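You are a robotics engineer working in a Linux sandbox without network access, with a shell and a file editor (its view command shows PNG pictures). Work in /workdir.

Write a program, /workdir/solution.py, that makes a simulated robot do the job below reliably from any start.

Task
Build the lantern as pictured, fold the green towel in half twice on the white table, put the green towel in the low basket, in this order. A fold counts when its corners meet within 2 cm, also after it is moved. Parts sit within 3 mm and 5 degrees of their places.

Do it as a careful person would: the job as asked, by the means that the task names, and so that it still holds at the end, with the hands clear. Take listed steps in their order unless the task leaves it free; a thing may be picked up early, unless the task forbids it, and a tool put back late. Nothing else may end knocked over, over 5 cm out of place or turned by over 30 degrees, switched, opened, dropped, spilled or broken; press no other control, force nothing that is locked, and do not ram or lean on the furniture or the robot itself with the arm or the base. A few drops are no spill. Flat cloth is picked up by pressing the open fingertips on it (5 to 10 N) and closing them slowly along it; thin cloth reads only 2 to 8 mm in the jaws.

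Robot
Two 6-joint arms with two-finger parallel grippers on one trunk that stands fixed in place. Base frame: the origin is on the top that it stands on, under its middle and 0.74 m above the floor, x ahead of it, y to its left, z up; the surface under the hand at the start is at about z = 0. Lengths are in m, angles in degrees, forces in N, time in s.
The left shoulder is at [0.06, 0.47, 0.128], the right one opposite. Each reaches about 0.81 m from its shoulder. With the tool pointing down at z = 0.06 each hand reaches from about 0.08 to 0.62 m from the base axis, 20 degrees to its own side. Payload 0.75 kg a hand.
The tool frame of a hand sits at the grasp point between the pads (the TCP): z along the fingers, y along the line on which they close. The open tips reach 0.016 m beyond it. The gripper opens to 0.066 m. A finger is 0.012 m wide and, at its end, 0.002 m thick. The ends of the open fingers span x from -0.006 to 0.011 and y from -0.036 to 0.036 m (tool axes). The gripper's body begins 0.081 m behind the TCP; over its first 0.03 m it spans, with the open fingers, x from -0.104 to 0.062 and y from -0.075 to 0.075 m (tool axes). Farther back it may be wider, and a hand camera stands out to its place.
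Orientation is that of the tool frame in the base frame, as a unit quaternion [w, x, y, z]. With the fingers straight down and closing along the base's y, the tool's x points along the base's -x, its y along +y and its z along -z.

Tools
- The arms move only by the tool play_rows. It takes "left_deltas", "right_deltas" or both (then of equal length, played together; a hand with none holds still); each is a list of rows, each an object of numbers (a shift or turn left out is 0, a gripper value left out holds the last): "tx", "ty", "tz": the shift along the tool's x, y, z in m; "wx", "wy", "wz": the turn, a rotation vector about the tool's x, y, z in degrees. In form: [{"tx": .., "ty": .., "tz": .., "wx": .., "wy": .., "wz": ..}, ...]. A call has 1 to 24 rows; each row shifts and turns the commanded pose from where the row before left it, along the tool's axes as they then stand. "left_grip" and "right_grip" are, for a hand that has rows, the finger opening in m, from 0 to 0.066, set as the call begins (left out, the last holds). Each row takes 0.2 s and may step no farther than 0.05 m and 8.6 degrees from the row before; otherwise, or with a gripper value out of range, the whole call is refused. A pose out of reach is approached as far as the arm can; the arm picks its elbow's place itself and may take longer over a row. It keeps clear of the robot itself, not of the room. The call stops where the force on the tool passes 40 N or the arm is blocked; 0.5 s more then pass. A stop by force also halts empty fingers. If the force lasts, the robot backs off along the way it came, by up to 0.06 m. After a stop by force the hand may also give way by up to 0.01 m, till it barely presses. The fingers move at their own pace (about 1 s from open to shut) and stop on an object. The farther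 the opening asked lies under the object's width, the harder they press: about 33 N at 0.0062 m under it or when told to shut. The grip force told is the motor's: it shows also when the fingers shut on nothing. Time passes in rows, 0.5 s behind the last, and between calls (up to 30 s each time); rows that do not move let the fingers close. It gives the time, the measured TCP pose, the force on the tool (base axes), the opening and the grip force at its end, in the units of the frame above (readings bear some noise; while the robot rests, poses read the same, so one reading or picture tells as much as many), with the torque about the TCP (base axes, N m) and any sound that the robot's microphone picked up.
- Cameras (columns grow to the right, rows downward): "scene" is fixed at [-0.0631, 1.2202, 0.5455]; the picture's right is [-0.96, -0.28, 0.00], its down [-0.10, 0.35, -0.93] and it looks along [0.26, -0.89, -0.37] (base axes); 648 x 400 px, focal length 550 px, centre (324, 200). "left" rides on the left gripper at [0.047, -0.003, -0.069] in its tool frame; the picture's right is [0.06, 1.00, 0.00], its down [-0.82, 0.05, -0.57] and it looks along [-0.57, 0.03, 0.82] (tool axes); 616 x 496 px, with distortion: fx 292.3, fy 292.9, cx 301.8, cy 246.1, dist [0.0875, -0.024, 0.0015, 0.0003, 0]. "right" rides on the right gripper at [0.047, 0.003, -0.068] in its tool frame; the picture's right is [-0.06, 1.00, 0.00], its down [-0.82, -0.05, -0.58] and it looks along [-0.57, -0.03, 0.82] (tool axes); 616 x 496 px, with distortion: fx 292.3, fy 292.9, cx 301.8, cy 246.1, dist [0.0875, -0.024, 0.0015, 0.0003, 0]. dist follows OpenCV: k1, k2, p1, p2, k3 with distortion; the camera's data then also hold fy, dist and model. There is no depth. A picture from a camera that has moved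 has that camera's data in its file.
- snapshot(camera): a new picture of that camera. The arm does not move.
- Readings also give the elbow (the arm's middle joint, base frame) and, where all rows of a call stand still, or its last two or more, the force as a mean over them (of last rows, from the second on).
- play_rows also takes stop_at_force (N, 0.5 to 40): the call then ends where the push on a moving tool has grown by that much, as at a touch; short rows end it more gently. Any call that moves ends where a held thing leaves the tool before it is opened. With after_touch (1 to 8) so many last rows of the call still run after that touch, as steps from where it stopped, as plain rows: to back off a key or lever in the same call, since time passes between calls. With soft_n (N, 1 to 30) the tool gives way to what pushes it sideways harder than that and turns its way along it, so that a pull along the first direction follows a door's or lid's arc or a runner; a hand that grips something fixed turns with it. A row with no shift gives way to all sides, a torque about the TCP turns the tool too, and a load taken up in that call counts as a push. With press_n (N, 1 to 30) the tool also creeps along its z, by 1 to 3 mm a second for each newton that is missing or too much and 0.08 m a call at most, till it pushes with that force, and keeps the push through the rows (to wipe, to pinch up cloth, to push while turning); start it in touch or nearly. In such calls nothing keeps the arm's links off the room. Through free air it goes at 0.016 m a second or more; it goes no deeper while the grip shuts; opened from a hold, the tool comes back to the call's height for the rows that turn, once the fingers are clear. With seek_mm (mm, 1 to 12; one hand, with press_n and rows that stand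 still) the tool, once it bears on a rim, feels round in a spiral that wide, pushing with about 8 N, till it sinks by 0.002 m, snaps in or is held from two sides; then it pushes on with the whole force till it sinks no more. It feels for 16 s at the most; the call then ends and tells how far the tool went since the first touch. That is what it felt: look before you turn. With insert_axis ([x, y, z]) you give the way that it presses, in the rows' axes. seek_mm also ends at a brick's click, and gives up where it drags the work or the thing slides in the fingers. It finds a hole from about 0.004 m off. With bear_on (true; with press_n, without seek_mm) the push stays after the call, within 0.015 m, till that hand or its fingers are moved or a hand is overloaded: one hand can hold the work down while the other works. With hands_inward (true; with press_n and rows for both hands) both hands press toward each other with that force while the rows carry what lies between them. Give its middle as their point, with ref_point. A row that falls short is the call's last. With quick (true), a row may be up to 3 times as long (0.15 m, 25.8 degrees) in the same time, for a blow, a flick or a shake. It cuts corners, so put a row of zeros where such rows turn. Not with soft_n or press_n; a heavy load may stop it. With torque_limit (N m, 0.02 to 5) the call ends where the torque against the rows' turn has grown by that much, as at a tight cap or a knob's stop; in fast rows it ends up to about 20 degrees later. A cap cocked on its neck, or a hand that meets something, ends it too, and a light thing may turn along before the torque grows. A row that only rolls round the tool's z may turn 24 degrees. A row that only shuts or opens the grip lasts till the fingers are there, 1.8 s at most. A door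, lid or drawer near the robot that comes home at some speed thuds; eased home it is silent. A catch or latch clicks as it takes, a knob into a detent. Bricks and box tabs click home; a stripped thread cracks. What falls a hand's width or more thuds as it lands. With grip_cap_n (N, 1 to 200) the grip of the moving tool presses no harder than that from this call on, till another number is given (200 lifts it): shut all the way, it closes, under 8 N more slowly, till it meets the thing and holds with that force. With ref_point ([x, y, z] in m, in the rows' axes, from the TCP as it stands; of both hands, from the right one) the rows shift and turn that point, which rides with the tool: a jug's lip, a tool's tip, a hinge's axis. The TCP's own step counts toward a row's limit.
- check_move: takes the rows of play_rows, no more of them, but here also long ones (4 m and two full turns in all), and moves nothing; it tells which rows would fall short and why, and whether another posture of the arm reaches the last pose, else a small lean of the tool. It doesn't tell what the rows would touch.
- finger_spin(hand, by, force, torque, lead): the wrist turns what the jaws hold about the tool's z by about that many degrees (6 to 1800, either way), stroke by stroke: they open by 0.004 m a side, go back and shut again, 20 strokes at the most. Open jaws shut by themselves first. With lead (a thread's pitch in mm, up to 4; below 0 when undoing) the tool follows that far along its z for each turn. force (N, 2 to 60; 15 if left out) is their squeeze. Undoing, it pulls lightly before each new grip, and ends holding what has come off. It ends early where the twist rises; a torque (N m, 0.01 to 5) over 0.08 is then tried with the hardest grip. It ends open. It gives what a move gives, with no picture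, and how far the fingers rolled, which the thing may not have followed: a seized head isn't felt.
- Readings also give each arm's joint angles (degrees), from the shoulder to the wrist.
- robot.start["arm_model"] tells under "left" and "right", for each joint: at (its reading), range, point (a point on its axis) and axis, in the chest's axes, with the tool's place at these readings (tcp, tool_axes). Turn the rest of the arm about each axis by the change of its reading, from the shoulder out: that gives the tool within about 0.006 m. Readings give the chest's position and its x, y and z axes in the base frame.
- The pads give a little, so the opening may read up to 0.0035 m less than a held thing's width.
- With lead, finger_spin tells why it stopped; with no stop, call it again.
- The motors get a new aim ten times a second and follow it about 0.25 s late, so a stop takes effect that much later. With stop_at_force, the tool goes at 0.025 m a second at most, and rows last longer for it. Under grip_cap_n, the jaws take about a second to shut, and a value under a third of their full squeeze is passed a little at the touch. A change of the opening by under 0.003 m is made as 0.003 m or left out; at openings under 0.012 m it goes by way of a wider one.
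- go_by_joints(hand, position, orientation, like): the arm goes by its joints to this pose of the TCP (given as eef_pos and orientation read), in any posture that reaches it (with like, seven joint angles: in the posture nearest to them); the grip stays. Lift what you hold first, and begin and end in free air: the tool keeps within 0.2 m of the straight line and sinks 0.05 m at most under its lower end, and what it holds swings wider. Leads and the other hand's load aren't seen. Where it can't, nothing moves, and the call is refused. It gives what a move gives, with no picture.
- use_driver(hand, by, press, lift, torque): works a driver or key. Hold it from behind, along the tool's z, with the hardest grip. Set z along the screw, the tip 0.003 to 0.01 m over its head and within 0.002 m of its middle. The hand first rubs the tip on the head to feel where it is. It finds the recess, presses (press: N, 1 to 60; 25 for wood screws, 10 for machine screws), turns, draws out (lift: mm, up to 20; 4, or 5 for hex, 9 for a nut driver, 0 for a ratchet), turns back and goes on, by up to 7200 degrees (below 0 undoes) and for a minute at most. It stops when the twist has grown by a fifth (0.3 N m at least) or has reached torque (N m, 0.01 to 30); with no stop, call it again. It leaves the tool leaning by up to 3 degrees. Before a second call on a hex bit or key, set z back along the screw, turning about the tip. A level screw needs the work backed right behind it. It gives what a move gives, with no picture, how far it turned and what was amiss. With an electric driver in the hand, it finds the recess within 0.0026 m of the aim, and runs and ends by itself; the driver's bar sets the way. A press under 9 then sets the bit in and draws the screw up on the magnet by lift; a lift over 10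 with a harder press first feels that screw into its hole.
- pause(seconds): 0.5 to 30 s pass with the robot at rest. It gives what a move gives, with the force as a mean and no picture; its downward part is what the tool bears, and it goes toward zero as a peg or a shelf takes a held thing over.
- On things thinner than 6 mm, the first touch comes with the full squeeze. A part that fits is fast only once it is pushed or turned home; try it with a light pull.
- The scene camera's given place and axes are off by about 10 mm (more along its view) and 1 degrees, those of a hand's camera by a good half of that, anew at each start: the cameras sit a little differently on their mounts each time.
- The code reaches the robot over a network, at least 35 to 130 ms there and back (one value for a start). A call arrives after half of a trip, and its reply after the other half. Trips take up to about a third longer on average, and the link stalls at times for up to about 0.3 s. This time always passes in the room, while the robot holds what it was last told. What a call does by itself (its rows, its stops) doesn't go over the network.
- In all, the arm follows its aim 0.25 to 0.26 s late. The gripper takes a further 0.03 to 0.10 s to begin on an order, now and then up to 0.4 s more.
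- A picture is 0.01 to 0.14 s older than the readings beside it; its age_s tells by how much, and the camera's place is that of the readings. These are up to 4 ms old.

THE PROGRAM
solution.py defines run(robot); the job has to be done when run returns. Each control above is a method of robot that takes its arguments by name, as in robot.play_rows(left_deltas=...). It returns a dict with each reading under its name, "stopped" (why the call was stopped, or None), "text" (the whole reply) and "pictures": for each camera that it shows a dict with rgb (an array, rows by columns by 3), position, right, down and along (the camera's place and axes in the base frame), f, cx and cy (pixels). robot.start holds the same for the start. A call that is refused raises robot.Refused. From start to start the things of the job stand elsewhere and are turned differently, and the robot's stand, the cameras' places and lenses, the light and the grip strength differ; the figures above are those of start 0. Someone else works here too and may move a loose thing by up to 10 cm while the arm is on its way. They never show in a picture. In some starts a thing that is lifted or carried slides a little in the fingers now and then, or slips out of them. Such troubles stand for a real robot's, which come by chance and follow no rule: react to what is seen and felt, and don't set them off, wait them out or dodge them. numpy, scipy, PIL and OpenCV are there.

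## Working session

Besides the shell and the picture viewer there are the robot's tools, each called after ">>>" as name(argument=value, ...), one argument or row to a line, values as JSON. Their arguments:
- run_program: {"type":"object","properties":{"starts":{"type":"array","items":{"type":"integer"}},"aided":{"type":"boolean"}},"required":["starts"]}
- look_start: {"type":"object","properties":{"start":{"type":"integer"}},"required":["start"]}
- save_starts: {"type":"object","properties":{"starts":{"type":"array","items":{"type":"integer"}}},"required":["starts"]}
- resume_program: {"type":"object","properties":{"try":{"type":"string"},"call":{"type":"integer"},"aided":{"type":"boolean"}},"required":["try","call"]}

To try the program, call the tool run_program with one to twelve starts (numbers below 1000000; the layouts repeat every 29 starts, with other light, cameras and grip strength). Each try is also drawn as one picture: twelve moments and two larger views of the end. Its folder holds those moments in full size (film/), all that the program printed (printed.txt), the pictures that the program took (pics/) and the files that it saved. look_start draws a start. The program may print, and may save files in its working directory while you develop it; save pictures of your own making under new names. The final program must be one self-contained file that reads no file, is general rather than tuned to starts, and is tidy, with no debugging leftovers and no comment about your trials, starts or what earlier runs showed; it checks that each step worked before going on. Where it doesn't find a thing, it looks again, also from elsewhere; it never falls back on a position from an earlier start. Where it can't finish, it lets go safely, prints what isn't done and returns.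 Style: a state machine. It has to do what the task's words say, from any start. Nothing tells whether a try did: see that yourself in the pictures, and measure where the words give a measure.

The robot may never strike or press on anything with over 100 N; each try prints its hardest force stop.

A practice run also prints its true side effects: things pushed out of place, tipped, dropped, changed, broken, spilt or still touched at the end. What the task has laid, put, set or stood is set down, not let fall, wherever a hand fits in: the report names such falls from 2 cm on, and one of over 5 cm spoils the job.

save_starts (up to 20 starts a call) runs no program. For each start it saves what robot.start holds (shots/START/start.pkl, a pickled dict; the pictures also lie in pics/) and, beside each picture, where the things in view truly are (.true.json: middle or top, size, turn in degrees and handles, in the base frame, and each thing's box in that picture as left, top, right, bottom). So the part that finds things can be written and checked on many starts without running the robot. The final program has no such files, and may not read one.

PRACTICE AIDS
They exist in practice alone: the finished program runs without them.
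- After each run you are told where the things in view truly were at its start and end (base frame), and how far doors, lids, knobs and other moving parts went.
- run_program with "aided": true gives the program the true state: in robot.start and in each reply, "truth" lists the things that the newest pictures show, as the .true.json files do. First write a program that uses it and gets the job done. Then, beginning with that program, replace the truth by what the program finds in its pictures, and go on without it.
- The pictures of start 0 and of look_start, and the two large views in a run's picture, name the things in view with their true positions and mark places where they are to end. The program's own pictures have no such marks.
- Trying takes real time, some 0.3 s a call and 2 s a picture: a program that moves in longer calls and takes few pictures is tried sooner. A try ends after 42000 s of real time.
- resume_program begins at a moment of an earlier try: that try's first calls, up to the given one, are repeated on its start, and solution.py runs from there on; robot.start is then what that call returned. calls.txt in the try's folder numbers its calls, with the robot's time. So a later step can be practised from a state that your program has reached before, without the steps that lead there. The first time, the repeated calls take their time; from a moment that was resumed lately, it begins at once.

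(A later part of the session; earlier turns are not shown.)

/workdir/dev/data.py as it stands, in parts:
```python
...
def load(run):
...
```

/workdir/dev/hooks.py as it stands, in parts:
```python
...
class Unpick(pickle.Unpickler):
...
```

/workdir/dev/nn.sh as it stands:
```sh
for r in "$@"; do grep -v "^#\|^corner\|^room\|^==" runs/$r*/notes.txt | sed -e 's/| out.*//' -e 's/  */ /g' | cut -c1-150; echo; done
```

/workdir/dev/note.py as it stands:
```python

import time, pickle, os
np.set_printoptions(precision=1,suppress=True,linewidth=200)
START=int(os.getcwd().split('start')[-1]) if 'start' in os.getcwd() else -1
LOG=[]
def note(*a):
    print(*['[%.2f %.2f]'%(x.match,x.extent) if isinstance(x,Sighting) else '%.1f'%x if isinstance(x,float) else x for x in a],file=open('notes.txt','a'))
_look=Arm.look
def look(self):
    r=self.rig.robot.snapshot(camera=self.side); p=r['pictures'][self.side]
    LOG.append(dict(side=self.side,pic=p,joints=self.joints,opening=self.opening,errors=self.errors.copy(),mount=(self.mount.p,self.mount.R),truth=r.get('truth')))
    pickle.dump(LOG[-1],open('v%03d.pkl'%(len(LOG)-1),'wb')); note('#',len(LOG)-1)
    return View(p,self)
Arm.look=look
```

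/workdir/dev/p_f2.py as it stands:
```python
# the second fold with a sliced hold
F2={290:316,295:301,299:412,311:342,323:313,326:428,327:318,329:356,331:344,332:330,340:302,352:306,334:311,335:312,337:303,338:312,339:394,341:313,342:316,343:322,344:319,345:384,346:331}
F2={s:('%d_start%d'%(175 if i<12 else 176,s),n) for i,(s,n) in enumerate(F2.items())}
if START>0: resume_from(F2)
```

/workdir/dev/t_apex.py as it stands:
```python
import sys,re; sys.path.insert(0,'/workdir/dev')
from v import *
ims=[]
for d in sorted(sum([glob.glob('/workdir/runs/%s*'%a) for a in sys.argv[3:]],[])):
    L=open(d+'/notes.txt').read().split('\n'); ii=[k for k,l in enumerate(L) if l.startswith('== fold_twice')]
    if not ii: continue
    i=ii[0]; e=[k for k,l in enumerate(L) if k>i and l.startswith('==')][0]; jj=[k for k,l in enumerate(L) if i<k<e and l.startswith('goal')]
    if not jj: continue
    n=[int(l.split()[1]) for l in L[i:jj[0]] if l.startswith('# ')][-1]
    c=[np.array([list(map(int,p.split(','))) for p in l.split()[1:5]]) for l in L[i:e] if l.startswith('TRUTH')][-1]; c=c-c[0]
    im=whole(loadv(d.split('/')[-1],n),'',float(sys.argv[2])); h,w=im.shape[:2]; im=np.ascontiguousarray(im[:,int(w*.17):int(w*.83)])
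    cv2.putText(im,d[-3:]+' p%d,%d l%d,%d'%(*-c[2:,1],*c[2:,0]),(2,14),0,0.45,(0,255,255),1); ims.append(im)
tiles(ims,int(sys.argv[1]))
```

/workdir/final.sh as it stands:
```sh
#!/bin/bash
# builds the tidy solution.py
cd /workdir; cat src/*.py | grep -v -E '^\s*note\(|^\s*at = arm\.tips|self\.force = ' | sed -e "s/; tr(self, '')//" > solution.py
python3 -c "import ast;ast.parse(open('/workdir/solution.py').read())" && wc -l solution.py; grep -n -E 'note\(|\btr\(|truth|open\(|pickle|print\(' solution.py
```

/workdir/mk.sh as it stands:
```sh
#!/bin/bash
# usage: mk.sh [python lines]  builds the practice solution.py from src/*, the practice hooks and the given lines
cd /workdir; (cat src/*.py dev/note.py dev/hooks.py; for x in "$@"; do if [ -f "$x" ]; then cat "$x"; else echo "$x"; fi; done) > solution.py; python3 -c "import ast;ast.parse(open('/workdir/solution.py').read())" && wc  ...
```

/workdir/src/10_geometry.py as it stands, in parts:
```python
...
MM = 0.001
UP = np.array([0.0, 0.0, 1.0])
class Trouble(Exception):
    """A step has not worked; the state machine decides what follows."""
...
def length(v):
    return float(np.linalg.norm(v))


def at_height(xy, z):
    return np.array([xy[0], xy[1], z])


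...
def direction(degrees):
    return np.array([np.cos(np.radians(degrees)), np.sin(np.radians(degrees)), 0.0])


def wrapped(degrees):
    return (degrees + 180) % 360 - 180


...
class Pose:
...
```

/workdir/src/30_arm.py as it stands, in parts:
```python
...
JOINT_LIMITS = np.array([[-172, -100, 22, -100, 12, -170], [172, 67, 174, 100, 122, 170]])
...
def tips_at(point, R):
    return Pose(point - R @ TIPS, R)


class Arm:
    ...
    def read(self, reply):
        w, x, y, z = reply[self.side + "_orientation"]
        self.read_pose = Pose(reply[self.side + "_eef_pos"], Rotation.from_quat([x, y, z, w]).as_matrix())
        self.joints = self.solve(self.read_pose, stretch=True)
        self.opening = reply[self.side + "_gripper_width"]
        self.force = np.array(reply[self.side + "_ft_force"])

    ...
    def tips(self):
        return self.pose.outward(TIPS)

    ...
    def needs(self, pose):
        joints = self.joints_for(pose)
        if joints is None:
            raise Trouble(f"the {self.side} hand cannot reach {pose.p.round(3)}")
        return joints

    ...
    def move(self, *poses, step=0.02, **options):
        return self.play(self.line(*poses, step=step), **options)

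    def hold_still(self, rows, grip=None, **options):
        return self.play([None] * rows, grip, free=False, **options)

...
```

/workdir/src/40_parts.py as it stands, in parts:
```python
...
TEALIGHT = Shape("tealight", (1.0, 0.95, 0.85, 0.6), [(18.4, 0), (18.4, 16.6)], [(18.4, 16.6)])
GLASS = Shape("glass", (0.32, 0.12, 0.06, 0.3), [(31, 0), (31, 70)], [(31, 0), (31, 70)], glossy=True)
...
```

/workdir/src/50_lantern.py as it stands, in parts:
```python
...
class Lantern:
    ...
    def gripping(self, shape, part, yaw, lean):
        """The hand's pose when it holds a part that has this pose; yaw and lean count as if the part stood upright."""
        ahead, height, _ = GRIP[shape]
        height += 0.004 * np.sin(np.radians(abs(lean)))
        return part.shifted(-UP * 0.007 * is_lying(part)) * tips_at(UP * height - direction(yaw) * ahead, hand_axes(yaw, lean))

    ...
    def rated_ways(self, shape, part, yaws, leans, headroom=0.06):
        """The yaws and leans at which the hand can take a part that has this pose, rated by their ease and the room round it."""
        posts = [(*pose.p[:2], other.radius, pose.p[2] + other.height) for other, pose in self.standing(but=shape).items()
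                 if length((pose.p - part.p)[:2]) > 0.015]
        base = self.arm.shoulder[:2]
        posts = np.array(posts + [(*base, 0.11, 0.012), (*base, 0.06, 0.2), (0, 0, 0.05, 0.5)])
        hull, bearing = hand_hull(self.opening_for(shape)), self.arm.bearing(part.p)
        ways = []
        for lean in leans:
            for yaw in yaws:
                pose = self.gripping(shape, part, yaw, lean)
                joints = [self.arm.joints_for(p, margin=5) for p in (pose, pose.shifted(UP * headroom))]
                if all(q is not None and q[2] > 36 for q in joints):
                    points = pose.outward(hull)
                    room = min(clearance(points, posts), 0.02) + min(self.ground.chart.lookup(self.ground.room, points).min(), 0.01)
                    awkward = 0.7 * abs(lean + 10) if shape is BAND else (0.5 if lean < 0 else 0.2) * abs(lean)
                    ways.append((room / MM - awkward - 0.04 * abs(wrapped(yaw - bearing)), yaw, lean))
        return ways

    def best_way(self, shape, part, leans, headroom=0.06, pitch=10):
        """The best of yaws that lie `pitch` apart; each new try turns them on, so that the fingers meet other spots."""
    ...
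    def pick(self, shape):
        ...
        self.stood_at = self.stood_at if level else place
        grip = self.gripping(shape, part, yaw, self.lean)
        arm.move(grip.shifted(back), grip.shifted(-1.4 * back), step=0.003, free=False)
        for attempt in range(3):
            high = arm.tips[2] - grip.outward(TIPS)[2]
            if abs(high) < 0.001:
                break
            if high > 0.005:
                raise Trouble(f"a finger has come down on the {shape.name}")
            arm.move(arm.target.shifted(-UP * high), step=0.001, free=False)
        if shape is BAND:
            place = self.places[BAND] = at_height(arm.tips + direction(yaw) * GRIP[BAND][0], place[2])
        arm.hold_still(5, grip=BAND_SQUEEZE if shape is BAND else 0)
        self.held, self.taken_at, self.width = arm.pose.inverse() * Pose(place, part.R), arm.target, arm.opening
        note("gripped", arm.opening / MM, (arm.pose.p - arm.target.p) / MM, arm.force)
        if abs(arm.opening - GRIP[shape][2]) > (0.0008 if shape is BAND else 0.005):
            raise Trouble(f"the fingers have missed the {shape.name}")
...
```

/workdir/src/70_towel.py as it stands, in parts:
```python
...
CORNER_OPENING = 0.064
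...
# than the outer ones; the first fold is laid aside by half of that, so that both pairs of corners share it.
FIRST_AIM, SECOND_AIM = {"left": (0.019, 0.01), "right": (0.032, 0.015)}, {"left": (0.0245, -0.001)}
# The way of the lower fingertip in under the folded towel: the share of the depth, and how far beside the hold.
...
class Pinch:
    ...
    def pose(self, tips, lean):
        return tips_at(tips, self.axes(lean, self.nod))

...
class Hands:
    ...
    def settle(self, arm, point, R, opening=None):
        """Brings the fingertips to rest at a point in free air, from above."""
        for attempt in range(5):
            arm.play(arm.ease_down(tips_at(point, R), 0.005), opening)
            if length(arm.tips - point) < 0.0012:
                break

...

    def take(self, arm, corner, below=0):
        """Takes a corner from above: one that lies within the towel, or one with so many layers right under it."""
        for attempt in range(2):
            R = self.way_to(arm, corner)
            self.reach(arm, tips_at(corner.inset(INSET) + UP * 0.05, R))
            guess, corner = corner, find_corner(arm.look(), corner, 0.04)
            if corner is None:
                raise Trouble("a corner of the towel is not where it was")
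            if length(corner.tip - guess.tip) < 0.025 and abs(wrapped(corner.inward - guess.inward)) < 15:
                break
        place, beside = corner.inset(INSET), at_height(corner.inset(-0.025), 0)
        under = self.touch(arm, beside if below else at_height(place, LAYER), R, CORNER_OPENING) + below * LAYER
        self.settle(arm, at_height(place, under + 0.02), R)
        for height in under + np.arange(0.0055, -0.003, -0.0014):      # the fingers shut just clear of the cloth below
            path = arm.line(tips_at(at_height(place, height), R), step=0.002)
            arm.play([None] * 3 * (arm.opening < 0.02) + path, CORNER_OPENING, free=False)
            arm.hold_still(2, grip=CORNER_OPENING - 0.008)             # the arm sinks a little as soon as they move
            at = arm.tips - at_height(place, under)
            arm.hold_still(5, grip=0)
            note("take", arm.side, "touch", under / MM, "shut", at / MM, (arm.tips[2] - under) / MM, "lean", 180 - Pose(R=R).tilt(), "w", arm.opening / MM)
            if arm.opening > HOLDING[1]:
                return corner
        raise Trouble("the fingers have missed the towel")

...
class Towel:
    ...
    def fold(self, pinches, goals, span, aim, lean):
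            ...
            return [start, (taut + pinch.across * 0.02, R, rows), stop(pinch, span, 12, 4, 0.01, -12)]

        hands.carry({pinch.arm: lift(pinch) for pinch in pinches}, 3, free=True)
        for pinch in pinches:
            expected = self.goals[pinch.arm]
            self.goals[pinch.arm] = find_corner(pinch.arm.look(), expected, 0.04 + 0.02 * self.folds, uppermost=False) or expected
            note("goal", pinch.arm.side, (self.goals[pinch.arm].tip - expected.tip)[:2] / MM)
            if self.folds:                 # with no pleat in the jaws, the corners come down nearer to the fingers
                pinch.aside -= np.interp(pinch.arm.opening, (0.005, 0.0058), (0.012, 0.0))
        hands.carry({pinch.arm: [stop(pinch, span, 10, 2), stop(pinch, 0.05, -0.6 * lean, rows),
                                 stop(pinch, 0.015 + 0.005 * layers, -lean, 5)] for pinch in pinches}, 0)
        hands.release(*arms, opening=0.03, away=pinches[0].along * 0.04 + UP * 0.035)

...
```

View /workdir/out/m.png

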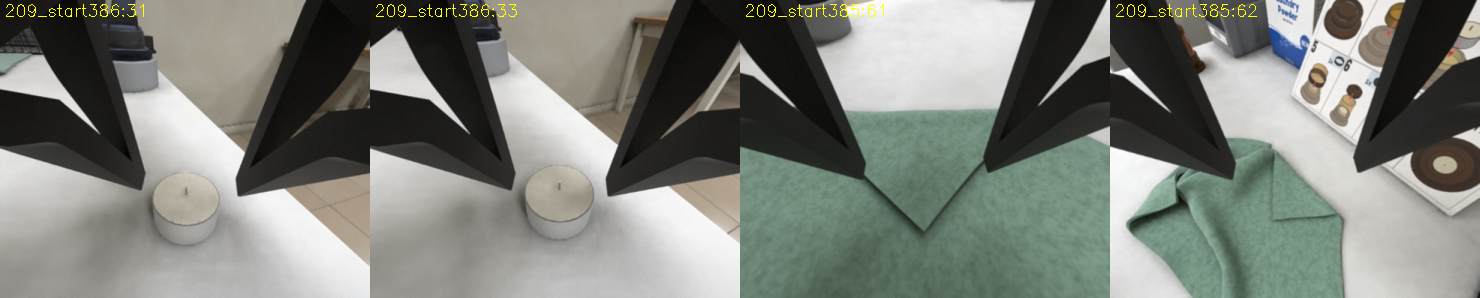

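```bash
cd /workdir && for d in runs/209* runs/176* runs/175_start3[23]*; do echo -n "${d: -3} "; grep "^take" $d/notes.txt | sed -e 's/\[ */[/' -e 's/ *\]/]/' | awk '{printf "%s t%s z%s/%s l%d w%s | ",substr($2,1,1),$4,$8,$9,$11,$13}' | tr -d ']'; echo; done; sed -n '98,175p' src/30_arm.py; grep -n "JOINT_LIMITS =" src/30_arm.py
```

```text
372 r t3.7 z3./2.4 l0 w4.6 | r t4.2 z5.4/3.7 l0 w5.3 | 
373 r t3.5 z3./2.1 l0 w3.4 | r t3.8 z5.2/4.3 l0 w4.2 | 
374 l t3.6 z5.1/2.4 l0 w4.3 | r t6.0 z5.4/3.9 l15 w3.6 | 
381 r t5.1 z3.9/1.2 l0 w5.1 | r t5.9 z4.7/3.1 l0 w4.8 | 
384 r t3.1 z4.9/2.9 l0 w4.8 | r t2.8 z5.1/3.8 l0 w4.0 | 
385 r t3.7 z1.9/1.5 l0 w4.0 | 
386 
387 l t2.7 z5.3/3.0 l0 w4.6 | r t3.3 z5./3.8 l0 w3.0 | 
388 r t1.5 z5.1/2.4 l0 w5.9 | r t1.4 z5.5/4.5 l0 w4.0 | 
389 r t3.2 z4.9/2.0 l0 w3.8 | r t4.2 z4.9/4.4 l0 w3.4 | 
390 r t2.6 z5.9/2.2 l0 w4.2 | r t2.1 z5.5/4.7 l0 w4.2 | 
391 r t2.1 z6.1/3.7 l0 w5.5 | r t2.3 z5.2/4.1 l0 w5.5 | 
334 r t4.8 z4.4/lean l0 w | r t4.7 z4./lean l0 w | 
335 r t4.9 z4.7/lean l0 w | r t4.8 z4.8/lean l0 w | 
336 r t6.2 z3.5/lean l0 w | r t2.9 z4.3/lean l0 w | 
337 l t5.0 z4.7/lean l0 w | r t4.6 z4.1/lean l0 w | 
338 l t3.8 z3.9/lean l0 w | r t3.4 z5./lean l0 w | 
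339 l t10.9 z4.6/lean l0 w | l t10.9 z-0.2/lean l0 w | r t4.1 z4.3/lean l0 w | 
341 r t3.3 z4.3/lean l0 w | r t3.6 z4.1/lean l0 w | 
342 l t11.3 z4.4/lean l0 w | l t11.3 z-0.6/lean l0 w | r t6.7 z3.9/lean l0 w | 
343 r t3.4 z4.4/lean l0 w | r t4.7 z4.6/lean l0 w | 
344 r t3.5 z3.7/lean l0 w | r t3.3 z4.9/lean l0 w | 
345 l t1.8 z5./lean l0 w | r t4.9 z3.5/lean l0 w | 
346 r t5.7 z4.6/lean l0 w | r t4.4 z4./lean l0 w | 
323 r t6.1 z4.7/lean l0 w | r t7.2 z4.4/lean l0 w | 
326 r t4.1 z4.4/lean l0 w | r t4.2 z4./lean l0 w | 
327 r t4.6 z4.7/lean l0 w | r t6.5 z4./lean l0 w | 
329 l t3.6 z3.7/lean l0 w | r t4.3 z3.2/lean l0 w | 
331 r t5.2 z3.7/lean l0 w | r t4.6 z3.3/lean l0 w | 
332 r t2.6 z3.7/lean l0 w | r t2.1 z4.6/lean l0 w | 

    def swing(self, pose, start=None):
        """Joint angles, row by row, of an arc about the shoulder to this pose."""
        start, goal = self.aim if start is None else start, self.needs(pose)
        first, last = (self.chain(np.r_[0, q[1:]]).p - self.shoulder for q in (start, goal))
        travel = length(last - first) + np.radians(abs(goal[0] - start[0])) * max(first[0], last[0])
        turn = np.abs(goal - start)
        spin = abs(goal[0] - start[0] - goal[5] + start[5]) + turn[3] + abs((goal - start)[[1, 2, 4]].sum())
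        count = int(max(travel / 0.04, spin / 7.5, turn.max() / 12)) + 1
        path = []
        for share in np.linspace(0, 1, count + 1)[1:-1]:
            joints = start + (goal - start) * share
            place = self.shoulder + about_z(joints[0]) @ (first + (last - first) * share)
            path.append(self.solve(Pose(place, self.chain(joints).R), stretch=True))
        return path + [goal]

    def line(self, *poses, step=0.02, start=None):
        """Joint angles, row by row, of straight lines through these poses."""
        start, path = start or self.target, []
        for pose in poses:
            count = int(max(length(pose.p - start.p) / step, length(turn_of(start.R.T @ pose.R)) / 7.5)) + 1
            path += [self.needs(start.toward(pose, (i + 1) / count)) for i in range(count)]
            start = pose
        return path

    def rows_to(self, joints):
        """Rows to these joint angles; the command leads each joint by its friction."""
        reach = length((self.chain(joints).p - self.shoulder)[:2])
        friction = FRICTION + np.eye(6)[1] * SHOULDER_FRICTION * reach
        self.lead = np.clip(self.lead + 8 * (joints - self.aim), -friction, friction)
        self.aim = joints
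        start, goal = self.command, self.chain(joints + self.lead - np.eye(6)[1] * SHOULDER_SAG * (reach - 0.24))
        whole = start.inverse() * goal
        count = int(max(length(whole.p) / 0.049, length(turn_of(whole.R)) / 8.5)) + 1
        rows = []
        for i in range(count):
            pose = start.toward(goal, (i + 1) / count)
            step = self.command.inverse() * pose
            shift, turn = step.p.round(4), turn_of(step.R).round(2)       # as finely as the robot takes them
            rows.append(dict(zip(STILL, map(float, np.r_[shift, turn]))))
            self.command = self.command * Pose(shift, turned(turn))
        return rows

    def restart(self):
        """After a stop the robot's command starts afresh from where the hand is."""
        self.command, self.aim, self.lead, self.trust = self.read_pose, self.joints, np.zeros(6), 1.0

    def follow_press(self):
        """A call with a set push moves the command along the fingers, to somewhat beyond the touch."""
        along = self.read_pose.R[:, 2]
        self.command = self.command.shifted(along * ((self.read_pose.p - self.chain(self.aim).p) @ along + 0.01))
        self.aim, self.trust = self.joints, 1.0

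    def learn(self):
        """A hand that has come to rest off its aim in free air tells where the command really is."""
        aim = self.chain(self.aim)
        self.command = aim.toward(self.read_pose, self.trust) * aim.inverse() * self.command
        self.trust = max(0.5, self.trust * 0.7)

    def play(self, path, grip=None, **options):
        return self.rig.play({self: path}, {self: grip}, **options)

    def go(self, pose, grip=None):
        return self.play(self.swing(pose), grip)

    def move(self, *poses, step=0.02, **options):
        return self.play(self.line(*poses, step=step), **options)

    def hold_still(self, rows, grip=None, **options):
        return self.play([None] * rows, grip, free=False, **options)

    def above(self, pose, height):
        """The pose with the fingertips raised to this height, drawn in or out where the reach ends."""
        lifted = pose.shifted(UP * max(0.0, height - pose.outward(TIPS)[2]))
        for inward in sorted(np.arange(-0.06, 0.2, 0.01), key=abs) if lifted.p[2] > pose.p[2] else []:
            drawn_in = lifted.shifted(-direction(self.bearing(pose.p)) * inward)
            if self.reaches(drawn_in) and self.needs(drawn_in)[2] > 32:
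                return drawn_in
5:JOINT_LIMITS = np.array([[-172, -100, 22, -100, 12, -170], [172, 67, 174, 100, 122, 170]])
```

```bash
cd /workdir && cat dev/probe.py; cp dev/probe.py solution.py; sed -n '185,250p' src/30_arm.py
```

```text
import numpy as np, cv2
def run(robot):
    s=robot.start
    print({k:s[k] for k in ('right_eef_pos','right_gripper_width','right_ft_force','left_eef_pos','left_gripper_width','left_ft_force') if k in s})
    for c in ('right','scene'):
        r=robot.snapshot(camera=c); cv2.imwrite('p_%s.png'%c,r['pictures'][c]['rgb'][...,::-1])
        """Goes to a pose with the fingertips at least this high on the way."""
        above = self.above(pose, height)
        path = self.rise(height)
        path += self.swing(above, start=path[-1] if path else None)
        if above.p[2] > pose.p[2]:
            path += self.line(pose, step=0.025, start=above)
        return self.play(path, grip)

    def ease_down(self, pose, drop):
        """Rows that come straight down onto a pose; each joint ends from the same side every time."""
        top, start = pose.shifted(UP * drop), self.target
        path = self.line(start.shifted(UP * max(0.0, top.p[2] - start.p[2])), top, step=0.008)
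        side = np.where(self.needs(pose) - path[-1] < -0.02, -1, 1)
        return path + [path[-1] - side * [0.3, 0, 0, 0.5, 0, 0], path[-1], path[-1]] + self.line(pose, step=0.002, start=top)

    def look(self):
        return View(self.rig.robot.snapshot(camera=self.side)["pictures"][self.side], self)

    def get_to_know_camera(self, views):
        self.mount = find_mount(views, self.mount)
        self.tint = np.median([view.white / view.white[1] for view in views], axis=0)

    def viewpoint(self, place, spot, twist=0.0):
        """The hand at `place` with `spot` in the part of the picture that the fingers leave free."""
        sight = spot - place - UP * 0.06
        lean = np.degrees(np.arctan2(length(sight[:2]) + 0.04, -sight[2])) - 24
        return Pose(place, turned(unit(sight) * twist) @ hand_axes(heading(sight), lean))


class Rig:
    """Both arms and the calls that move them."""

    def __init__(self, robot):
        self.robot = robot
        self.left, self.right = Arm(self, "left"), Arm(self, "right")

    def play(self, paths, grips, free=True, **options):
        """Plays paths of joint angles together; None is a row that stands still."""
        todo = {arm: list(path) for arm, path in paths.items()}
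        while any(todo.values()):
            rows = {arm: [] for arm in todo}
            while any(todo.values()) and max(map(len, rows.values())) < 21:
                for arm, path in todo.items():
                    joints = path.pop(0) if path else None
                    rows[arm] += [STILL] if joints is None else arm.rows_to(joints)
                for some in rows.values():
                    some += [STILL] * (max(map(len, rows.values())) - len(some))
            call = {arm.side + "_deltas": some for arm, some in rows.items()}
            call.update({arm.side + "_grip": float(np.clip(grip, 0, OPEN)) for arm, grip in grips.items() if grip is not None})
            reply = self.robot.play_rows(**call, **options)
            self.left.read(reply)
            self.right.read(reply)
            cut_short = reply["stopped"] or any("out of reach" in key for key in reply)
            for arm in todo:
                if cut_short:
                    arm.restart()
                elif "press_n" in options:
                    arm.follow_press()
                elif free and not any(todo.values()):
                    arm.learn()
            if reply["stopped"] and "stop_at_force" not in options:
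                reason = reply["stopped"].split(";")[0]
                raise (Slip if "left the tool" in reason else Jam if "force" in reason else Trouble)(reason)
            if cut_short:
                break
        return reply
```

>>> resume_program(
  try="209_start386",
  call=101,
)

```text
start 386: the program ran to its end; ended at 173 s after 2 calls; force stops 0; side effects: none; picture: runs/210_start386/film.png
truly, at the start (base frame, m): lantern foot middle [0.141, 0.184, 0.015], turned -78.0 degrees; lantern cup middle [0.386, 0.445, 0.007], turned -2.0 degrees; lantern tealight middle [0.081, 0.289, 0.009], turned 32.0 degrees; lantern glass middle [0.552, 0.216, 0.035], turned -13.0 degrees; lantern band middle [0.272, 0.33, 0.008], turned -167.0 degrees; lantern crown middle [0.343, 0.22, 0.013], turned 152.0 degrees; green towel middle [0.371, -0.112, 0.004], its own corners [[0.238, -0.346, 0.003], [0.378, -0.221, 0.008], [0.489, 0.13, 0.003], [0.402, -0.053, 0.008]], 81% lying open; white table top [0.35, -0.1, 0.0], turned -90.0 degrees; low basket top [0.389, -0.456, 0.004], turned -91.0 degrees; leaflet middle [0.656, -0.124, 0.133], turned -90.0 degrees; laundry powder box middle [0.7, 0.25, 0.118], turned -90.0 degrees; low basket middle [0.389, -0.456, 0.034], turned -91.0 degrees; parts bin middle [0.65, 0.46, 0.063], turned -90.0 degrees
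truly, at the end (base frame, m): lantern foot middle [0.275, 0.454, 0.015], turned -8.0 degrees; lantern cup middle [0.275, 0.454, 0.031], turned -2.0 degrees; lantern tealight middle [-0.003, 0.301, 0.009], turned 32.0 degrees; lantern glass middle [0.552, 0.216, 0.035], turned -13.0 degrees; lantern band middle [0.272, 0.33, 0.008], turned -167.0 degrees; lantern crown middle [0.343, 0.22, 0.013], turned 152.0 degrees; green towel middle [0.371, -0.112, 0.004], its own corners [[0.238, -0.346, 0.003], [0.378, -0.221, 0.008], [0.489, 0.13, 0.003], [0.402, -0.053, 0.008]], 81% lying open; white table top [0.35, -0.1, 0.0], turned -90.0 degrees; low basket top [0.389, -0.456, 0.004], turned -91.0 degrees; low basket middle [0.389, -0.456, 0.034], turned -91.0 degrees; parts bin middle [0.395, -0.66, 0.063], turned -90.0 degrees
{'right_eef_pos': [0.2518, -0.325, 0.2319], 'right_gripper_width': 0.0659, 'right_ft_force': [0.4, -0.2, -0.7], 'left_eef_pos': [0.0064, 0.3135, 0.033], 'left_gripper_width': 0.0499, 'left_ft_force': [-0.7, 0.7, 3.3]}
```

```bash
cd /workdir && cat > solution.py <<'E'
def run(robot):
    s=robot.start
    print([k for k in s if not k.startswith(('left_','right_'))], s['left_joint angles'], s['left_elbow'])
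    print('\n'.join(l for l in s['text'].split('\n') if not l.startswith(('left_','right_','chest'))))
E
```

```text
(no output)
```

>>> resume_program(
  try="209_start386",
  call=101,
)

```text
start 386: the program ran to its end; ended at 173 s after 0 calls; force stops 0; side effects: none; picture: runs/211_start386/film.png
truly, at the start (base frame, m): lantern foot middle [0.141, 0.184, 0.015], turned -78.0 degrees; lantern cup middle [0.386, 0.445, 0.007], turned -2.0 degrees; lantern tealight middle [0.081, 0.289, 0.009], turned 32.0 degrees; lantern glass middle [0.552, 0.216, 0.035], turned -13.0 degrees; lantern band middle [0.272, 0.33, 0.008], turned -167.0 degrees; lantern crown middle [0.343, 0.22, 0.013], turned 152.0 degrees; green towel middle [0.371, -0.112, 0.004], its own corners [[0.238, -0.346, 0.003], [0.378, -0.221, 0.008], [0.489, 0.13, 0.003], [0.402, -0.053, 0.008]], 81% lying open; white table top [0.35, -0.1, 0.0], turned -90.0 degrees; low basket top [0.389, -0.456, 0.004], turned -91.0 degrees; leaflet middle [0.656, -0.124, 0.133], turned -90.0 degrees; laundry powder box middle [0.7, 0.25, 0.118], turned -90.0 degrees; low basket middle [0.389, -0.456, 0.034], turned -91.0 degrees; parts bin middle [0.65, 0.46, 0.063], turned -90.0 degrees
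truly, at the end (base frame, m): lantern foot middle [0.275, 0.454, 0.015], turned -8.0 degrees; lantern cup middle [0.275, 0.454, 0.031], turned -2.0 degrees; lantern tealight middle [-0.003, 0.301, 0.009], turned 32.0 degrees; lantern glass middle [0.552, 0.216, 0.035], turned -13.0 degrees; lantern band middle [0.272, 0.33, 0.008], turned -167.0 degrees; lantern crown middle [0.343, 0.22, 0.013], turned 152.0 degrees; green towel middle [0.371, -0.112, 0.004], its own corners [[0.238, -0.346, 0.003], [0.378, -0.221, 0.008], [0.489, 0.13, 0.003], [0.402, -0.053, 0.008]], 81% lying open; white table top [0.35, -0.1, 0.0], turned -90.0 degrees; low basket top [0.389, -0.456, 0.004], turned -91.0 degrees; low basket middle [0.389, -0.456, 0.034], turned -91.0 degrees; parts bin middle [0.395, -0.66, 0.063], turned -90.0 degrees
['stopped', 'text', 't', "left joints allow a turn about the tool's z of", 'chest position', 'chest axes', 'pictures', 'arm_model'] [101.0, -32.7, 0.0, 160.9, 10.1, 40.6, -20.7] [0.0809, 0.58, 0.4131]
t: 172.6
left joints allow a turn about the tool's z of: [0.0, -30.0]
```

```bash
cd /workdir && python3 - <<'E'
import glob,pickle,numpy as np
J=[]
for f in glob.glob('runs/209*/v*.pkl')+glob.glob('runs/176*/v*.pkl'):
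    J.append(pickle.load(open(f,'rb'))['joints'])
J=np.array(J); np.set_printoptions(precision=0,suppress=True); k=np.argsort(-J[:,2]); print(J[k[:60:5]])
E
./mk.sh dev/p_f2.py; cat > dev/t_elbow.py <<'E'
import sys,glob
exec(open('/workdir/solution.py').read())
note=lambda *a:None
u=Unpick(open('/workdir/runs/209_start386/ck096.pkl','rb')); u.robot=None; job=u.load(); Ln=job.lantern; arm=Ln.arm
for lim in (174,160):
    JOINT_LIMITS[1][2]=lim
    for sh in (TEALIGHT,GLASS):
        for b in (-115,-90,-50):
            out=[]
            for r in (0.12,0.14,0.16,0.18,0.21):
                p=Pose(at_height(arm.shoulder+direction(b)*r,0))
                try: y,l=Ln.best_way(sh,p,range(-20,36,5)); out.append('%d/%d e%d'%(wrapped(y-b),l,arm.needs(Ln.gripping(sh,p,y,l))[2]))
                except Trouble: out.append('--')
            print(lim,sh.name,b,*out,sep=' | ')
E
python3 dev/t_elbow.py
```

```text
[[-101.  -39.  164.  -12.   39.   20.]
 [-102.  -39.  164.  -10.   39.   16.]
 [-101.  -39.  163.  -12.   39.   20.]
 [ -95.  -54.  161.  -11.   57.   21.]
 [-100.  -34.  161.  -11.   42.   22.]
 [-100.  -34.  161.  -11.   42.   21.]
 [ -94.  -54.  161.  -12.   58.   25.]
 [ -97.  -48.  158.  -10.   59.   23.]
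 [ -95.  -46.  157.  -11.   59.   28.]
 [ -10.  -24.  154.    1.   59.   -2.]
 [  22.  -56.  153.  -14.   78.   68.]
 [ -47.  -25.  152.    4.   55.   -0.]]
2372 solution.py
174 | tealight | -115 | 41/0 e161 | 1/0 e157 | -99/25 e150 | -59/35 e158 | -69/35 e150
174 | tealight | -90 | -4/-5 e158 | -4/-5 e154 | -4/0 e154 | -4/0 e150 | -4/0 e145
174 | tealight | -50 | -4/-5 e158 | -4/-5 e154 | -4/0 e154 | -4/0 e150 | -4/0 e145
174 | glass | -115 | -119/30 e147 | -109/30 e146 | -99/25 e146 | 1/35 e168 | -69/35 e147
174 | glass | -90 | 6/-15 e148 | -4/-5 e150 | -4/0 e149 | -4/0 e146 | -4/0 e141
174 | glass | -50 | 6/-15 e148 | -4/-5 e150 | -4/0 e149 | -4/0 e146 | -4/0 e141
160 | tealight | -115 | 41/-15 e154 | 1/-5 e154 | -99/25 e150 | -69/35 e154 | -69/35 e150
160 | tealight | -90 | -4/-15 e152 | -4/-5 e154 | -4/0 e154 | -4/0 e150 | -4/0 e145
160 | tealight | -50 | -4/-15 e152 | -4/-5 e154 | -4/0 e154 | -4/0 e150 | -4/0 e145
160 | glass | -115 | -119/30 e147 | -109/30 e146 | -99/25 e146 | -59/35 e154 | -69/35 e147
160 | glass | -90 | 6/-15 e148 | -4/-5 e150 | -4/0 e149 | -4/0 e146 | -4/0 e141
160 | glass | -50 | 6/-15 e148 | -4/-5 e150 | -4/0 e149 | -4/0 e146 | -4/0 e141
```

```bash
cd /workdir && grep -n "self.tries" src/50_lantern.py; python3 - <<'E'
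s=open('src/50_lantern.py').read()
s=s.replace("if all(q is not None and q[2] > 36 for q in joints):","if all(q is not None and 36 < q[2] < 155 for q in joints):      # bent any farther, the arm meets itself")
s=s.replace("""                    ways.append((room / MM - awkward - 0.04""","""                    awkward += sum(4 for tried in self.blocked if length(tried.p - pose.p) < 0.02 and length(tried.R - pose.R) < 0.5)
                    ways.append((room / MM - awkward - 0.04""")
s=s.replace("""                raise Trouble(f"a finger has come down on the {shape.name}")""","""                self.blocked.append(grip)
                raise Trouble(f"the fingers do not get down beside the {shape.name}")""")
open('src/50_lantern.py','w').write(s)
s=open('src/70_towel.py').read()
a=s.index("        self.settle(arm, at_height(place, under + 0.02), R)"); b=s.index("            at = arm.tips - at_height(place, under)")
s=s[:a]+"""        for height in under + np.arange(0.0055, -0.003, -0.0014):      # the fingers shut just clear of the cloth below
            self.hover(arm, at_height(place, height), R)
"""+s[b:]
s=s.replace('''    def take(self, arm, corner, below=0):''','''    def hover(self, arm, point, R):
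        """Brings the fingertips down to a point, and no lower, as they begin to shut: that makes the arm sink a little."""
        aim = point
        for attempt in range(3):
            self.settle(arm, point + UP * 0.0145, R, CORNER_OPENING)
            arm.move(tips_at(aim, R), step=0.002, free=False)
            arm.hold_still(2, grip=CORNER_OPENING - 0.008)
            note("hover", (arm.tips - point) / MM)
            if arm.tips[2] > point[2] - 0.0018:
                break
            aim = aim + UP * (point[2] - arm.tips[2]) / 2

    def take(self, arm, corner, below=0):''')
open('src/70_towel.py','w').write(s)
E
grep -n "def __init__" -A16 src/50_lantern.py | head -24; grep -n "def take" -A24 src/70_towel.py | tail -14
```

```text
54:        self.width, self.lean, self.tries = 0.0, 0.0, 0
156:        turns = wrapped(np.arange(0, 360, pitch) + 0.4 * pitch * self.tries - bearing)
259:        self.tries += 1
47:    def __init__(self, rig):
48-        self.rig, self.arm = rig, rig.left
49-        self.places = {}                   # where each loose part, and the foot, stands
50-        self.fitted = []                   # parts that sit on the foot
51-        self.views, self.ground = [], None
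52-        self.held = None                   # pose of the part in the hand, tool frame
53-        self.taken_at = None               # the hand's pose when it took that part
54-        self.width, self.lean, self.tries = 0.0, 0.0, 0
55-        self.tilt = np.eye(3)              # of the part in turn, if it lies askew or on its side
56-        self.stood_at = None               # where that part last stood upright on the table
57-        self.foot_lost = self.part_lost = False
58-
59-    def stack(self, foot=None):
60-        foot = self.places[FOOT] if foot is None else foot
61-        return {shape: Pose(foot + UP * SEAT[shape]) for shape in [FOOT] + self.fitted}
62-
63-    def standing(self, but=None):
225-        under = self.touch(arm, beside if below else at_height(place, LAYER), R, CORNER_OPENING) + below * LAYER
226-        for height in under + np.arange(0.0055, -0.003, -0.0014):      # the fingers shut just clear of the cloth below
227-            self.hover(arm, at_height(place, height), R)
228-            at = arm.tips - at_height(place, under)
229-            arm.hold_still(5, grip=0)
230-            note("take", arm.side, "touch", under / MM, "shut", at / MM, (arm.tips[2] - under) / MM, "lean", 180 - Pose(R=R).tilt(), "w", arm.opening / MM)
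231-            if arm.opening > HOLDING[1]:
232-                return corner
233-        raise Trouble("the fingers have missed the towel")
234-
235-    def sight_edge(self, pinch, corner, layers, stations):
236-        """Looks closely at the edge beside a corner, with a nod that suits these (inward, across, lean) of the fingertips.
237-        Gives a frame at the corner, with x inward, and the towel's rim in it."""
238-        arm, height = pinch.arm, level((layers + 1) // 2)
```

```bash
cd /workdir && python3 - <<'E'
s=open('src/50_lantern.py').read()
s=s.replace("""        self.tilt = np.eye(3)              # of the part in turn""","""        self.blocked = []                  # poses that the hand did not get down to
        self.tilt = np.eye(3)              # of the part in turn""")
open('src/50_lantern.py','w').write(s)
E
echo "Lantern.blocked=[]" >> dev/hooks.py; sed -i 's/{"left": (0.0245, -0.001)}/{"left": (0.0235, -0.001)}/' src/70_towel.py; python3 dev/t_apex.py 5 0.65 207 208 209_start373 209_start374 209_start388
```

```text
(no output)
```

View /workdir/out/m.png

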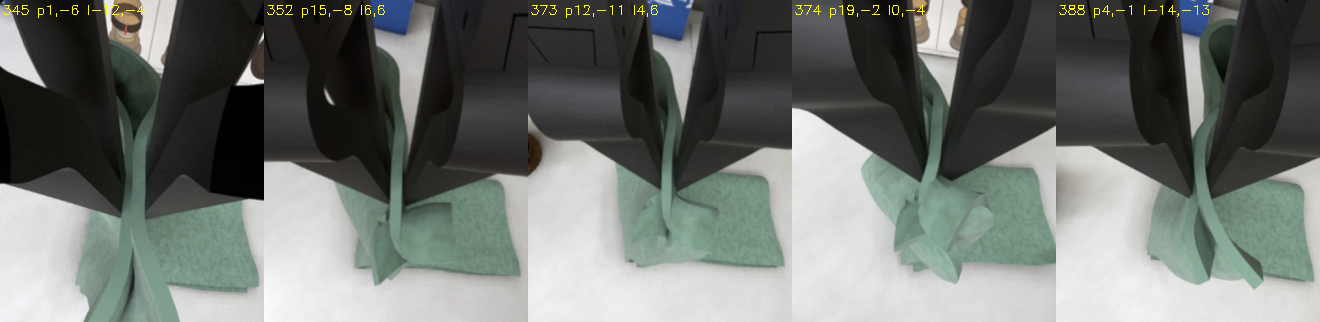

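```bash
cd /workdir && sed -i 's/(0.005, 0.0058), (0.012, 0.0))/(0.005, 0.0058), (0.009, 0.0))/' src/70_towel.py; ./mk.sh BAIL=3 "resume_from({386:('209_start386',79),385:('209_start385',185)})" "UNTIL={386:'check_part',385:'fold_once'}[START]"
```

```text
2384 solution.py
```

>>> resume_program(
  try="209_start386",
  call=79,
  aided=true,
)

```text
start 386: the program ran to its end; ended at 166 s after 20 calls; force stops 0; side effects: none; picture: runs/212_start386/film.png
truly, at the start (base frame, m): lantern foot middle [0.141, 0.184, 0.015], turned -78.0 degrees; lantern cup middle [0.386, 0.445, 0.007], turned -2.0 degrees; lantern tealight middle [0.081, 0.289, 0.009], turned 32.0 degrees; lantern glass middle [0.552, 0.216, 0.035], turned -13.0 degrees; lantern band middle [0.272, 0.33, 0.008], turned -167.0 degrees; lantern crown middle [0.343, 0.22, 0.013], turned 152.0 degrees; green towel middle [0.371, -0.112, 0.004], its own corners [[0.238, -0.346, 0.003], [0.378, -0.221, 0.008], [0.489, 0.13, 0.003], [0.402, -0.053, 0.008]], 81% lying open; white table top [0.35, -0.1, 0.0], turned -90.0 degrees; low basket top [0.389, -0.456, 0.004], turned -91.0 degrees; leaflet middle [0.656, -0.124, 0.133], turned -90.0 degrees; laundry powder box middle [0.7, 0.25, 0.118], turned -90.0 degrees; low basket middle [0.389, -0.456, 0.034], turned -91.0 degrees; parts bin middle [0.65, 0.46, 0.063], turned -90.0 degrees
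truly, at the end (base frame, m): lantern foot middle [0.277, 0.453, 0.015], turned -8.0 degrees; lantern cup middle [0.277, 0.453, 0.031], turned -2.0 degrees; lantern tealight middle [0.277, 0.453, 0.037], turned 59.0 degrees; lantern glass middle [0.552, 0.216, 0.035], turned -13.0 degrees; lantern band middle [0.272, 0.33, 0.008], turned -167.0 degrees; lantern crown middle [0.343, 0.22, 0.013], turned 152.0 degrees; green towel middle [0.371, -0.112, 0.004], its own corners [[0.238, -0.346, 0.003], [0.378, -0.221, 0.008], [0.489, 0.13, 0.003], [0.402, -0.053, 0.008]], 81% lying open; white table top [0.35, -0.1, 0.0], turned -90.0 degrees; low basket top [0.389, -0.456, 0.004], turned -91.0 degrees; low basket middle [0.389, -0.456, 0.034], turned -91.0 degrees; parts bin middle [0.65, 0.46, 0.063], turned -90.0 degrees; parts bin middle [0.395, -0.66, 0.063], turned -90.0 degrees
```

>>> resume_program(
  try="209_start385",
  call=185,
  aided=true,
)

```text
start 385: the program ran to its end; ended at 456 s after 82 calls; force stops 0; side effects: none; picture: runs/213_start385/film.png
truly, at the start (base frame, m): lantern foot middle [0.117, 0.14, 0.015], turned 4.0 degrees; lantern cup middle [0.349, 0.216, 0.007], turned -60.0 degrees; lantern tealight middle [0.499, 0.31, 0.009], turned -14.0 degrees; lantern glass middle [0.501, 0.219, 0.035], turned 113.0 degrees; lantern band middle [0.291, 0.386, 0.008], turned 102.0 degrees; lantern crown middle [0.021, 0.237, 0.013], turned -83.0 degrees; green towel middle [0.343, -0.126, 0.004], its own corners [[0.21, -0.36, 0.003], [0.351, -0.235, 0.008], [0.461, 0.116, 0.003], [0.374, -0.067, 0.008]], 81% lying open; white table top [0.35, -0.1, 0.0], turned -90.0 degrees; low basket top [0.459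, -0.453, 0.004], turned -87.0 degrees; leaflet middle [0.638, -0.085, 0.133], turned -92.0 degrees; laundry powder box middle [0.7, 0.25, 0.118], turned -90.0 degrees; low basket middle [0.459, -0.453, 0.034], turned -87.0 degrees; parts bin middle [0.65, 0.46, 0.063], turned -90.0 degrees
truly, at the end (base frame, m): lantern foot middle [0.405, 0.435, 0.015], turned 74.0 degrees; lantern glass middle [0.406, 0.435, 0.059], turned 141.0 degrees; lantern band middle [0.406, 0.435, 0.032], turned 108.0 degrees; lantern crown middle [0.405, 0.436, 0.1], turned 16.0 degrees; green towel middle [0.329, 0.069, 0.003], its own corners [[0.192, -0.167, 0.003], [0.485, -0.159, 0.008], [0.468, 0.298, 0.003], [0.173, 0.291, 0.007]], 100% lying open; white table top [0.35, -0.1, 0.0], turned -90.0 degrees; low basket top [0.459, -0.453, 0.004], turned -87.0 degrees
```

```bash
cd /workdir && dev/nn.sh 212 | head -8; dev/nn.sh 213 | sed 's/| rel.*//' | head -20
```

```text
pick tealight -34.0 -5 [ 6.8 304.5 -0.2] [0.86 0.86]
pick tealight -34.0 -5 [ 7.9 304.5 -2. ] [0.98 0.98]
gripped 35.8 [ 1. 0.7 -0. ] [0.8 0.2 7.8]
held [ 1.7 0.4 26.7] [-1.3 -0.2] [0.94 0.68] 35.8
held [ 2.9 0.4 25.1] [0.9 0.4] [0.89 0.66] 35.8
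foot [284.1 452.9 -1.1] [0.92 0.56]
held [ 3. 0.7 24.9] [ 0.6 -0.4] [0.89 0.64] 35.8
foot [284.3 453.1 -0.8] [1.00 0.56]
hover [-1.1 -0.3 -3.6]
hover [-0.5 0.2 0.4]
take right touch 4.4 shut [-0.5 0.2 5.9] 5.4 lean 0.0 w 4.0
carried [ 0.5 -0.4 -0.7] 4.0
TRUTH 210,-360,3 351,-235,8 459,117,3 167,91,7 
spread 0 1253.8 [ 337.3 -116.7] 6.4 [ 214.1 -360.3] [ 511.6 -322.9] [457.9 122.3] [165.7 93.9]
hover [-1.2 0.1 -1. ]
take right touch 4.5 shut [-1.2 0.1 4.5] 4.0 lean 0.0 w 4.3
carried [-0.6 0. -0.2] 4.0
TRUTH 218,-363,3 510,-339,8 461,114,3 168,88,7 
spread 0 1353.8 [ 340.5 -126. ] 6.0 [ 220.1 -364.3] [ 518.3 -349.9] [457.9 120.3] [165.7 89.9]
slid left 0 [325.3 68.4 0. ] [ 5. 199.4 0. ] -6.0 [-2.2 -7.1 3. ] [ 4. -5. 4.3]
TRUTH 192,-167,3 485,-159,8 468,298,3 173,291,7 
spread 0 1348.5 [329. 70.5] 2.4 [ 192. -166.2] [ 488.2 -154.1] [464.1 304.1] [171.8 298.1]
```

```bash
cd /workdir && ./final.sh && python3 dev/unused.py; awk 'length>140{print FNR": "length}' solution.py
```

```text
2283 solution.py
2124:            print(f"{self.state}: {trouble}")
2229:            print("check_fold: the corners do not meet")
2271:        print("Not done: " + "; ".join(undone) if undone else "Done.")
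unused def run
undefined {'cv2', 'np', 'least_squares', 'Rotation'}
long []
blank runs []
```

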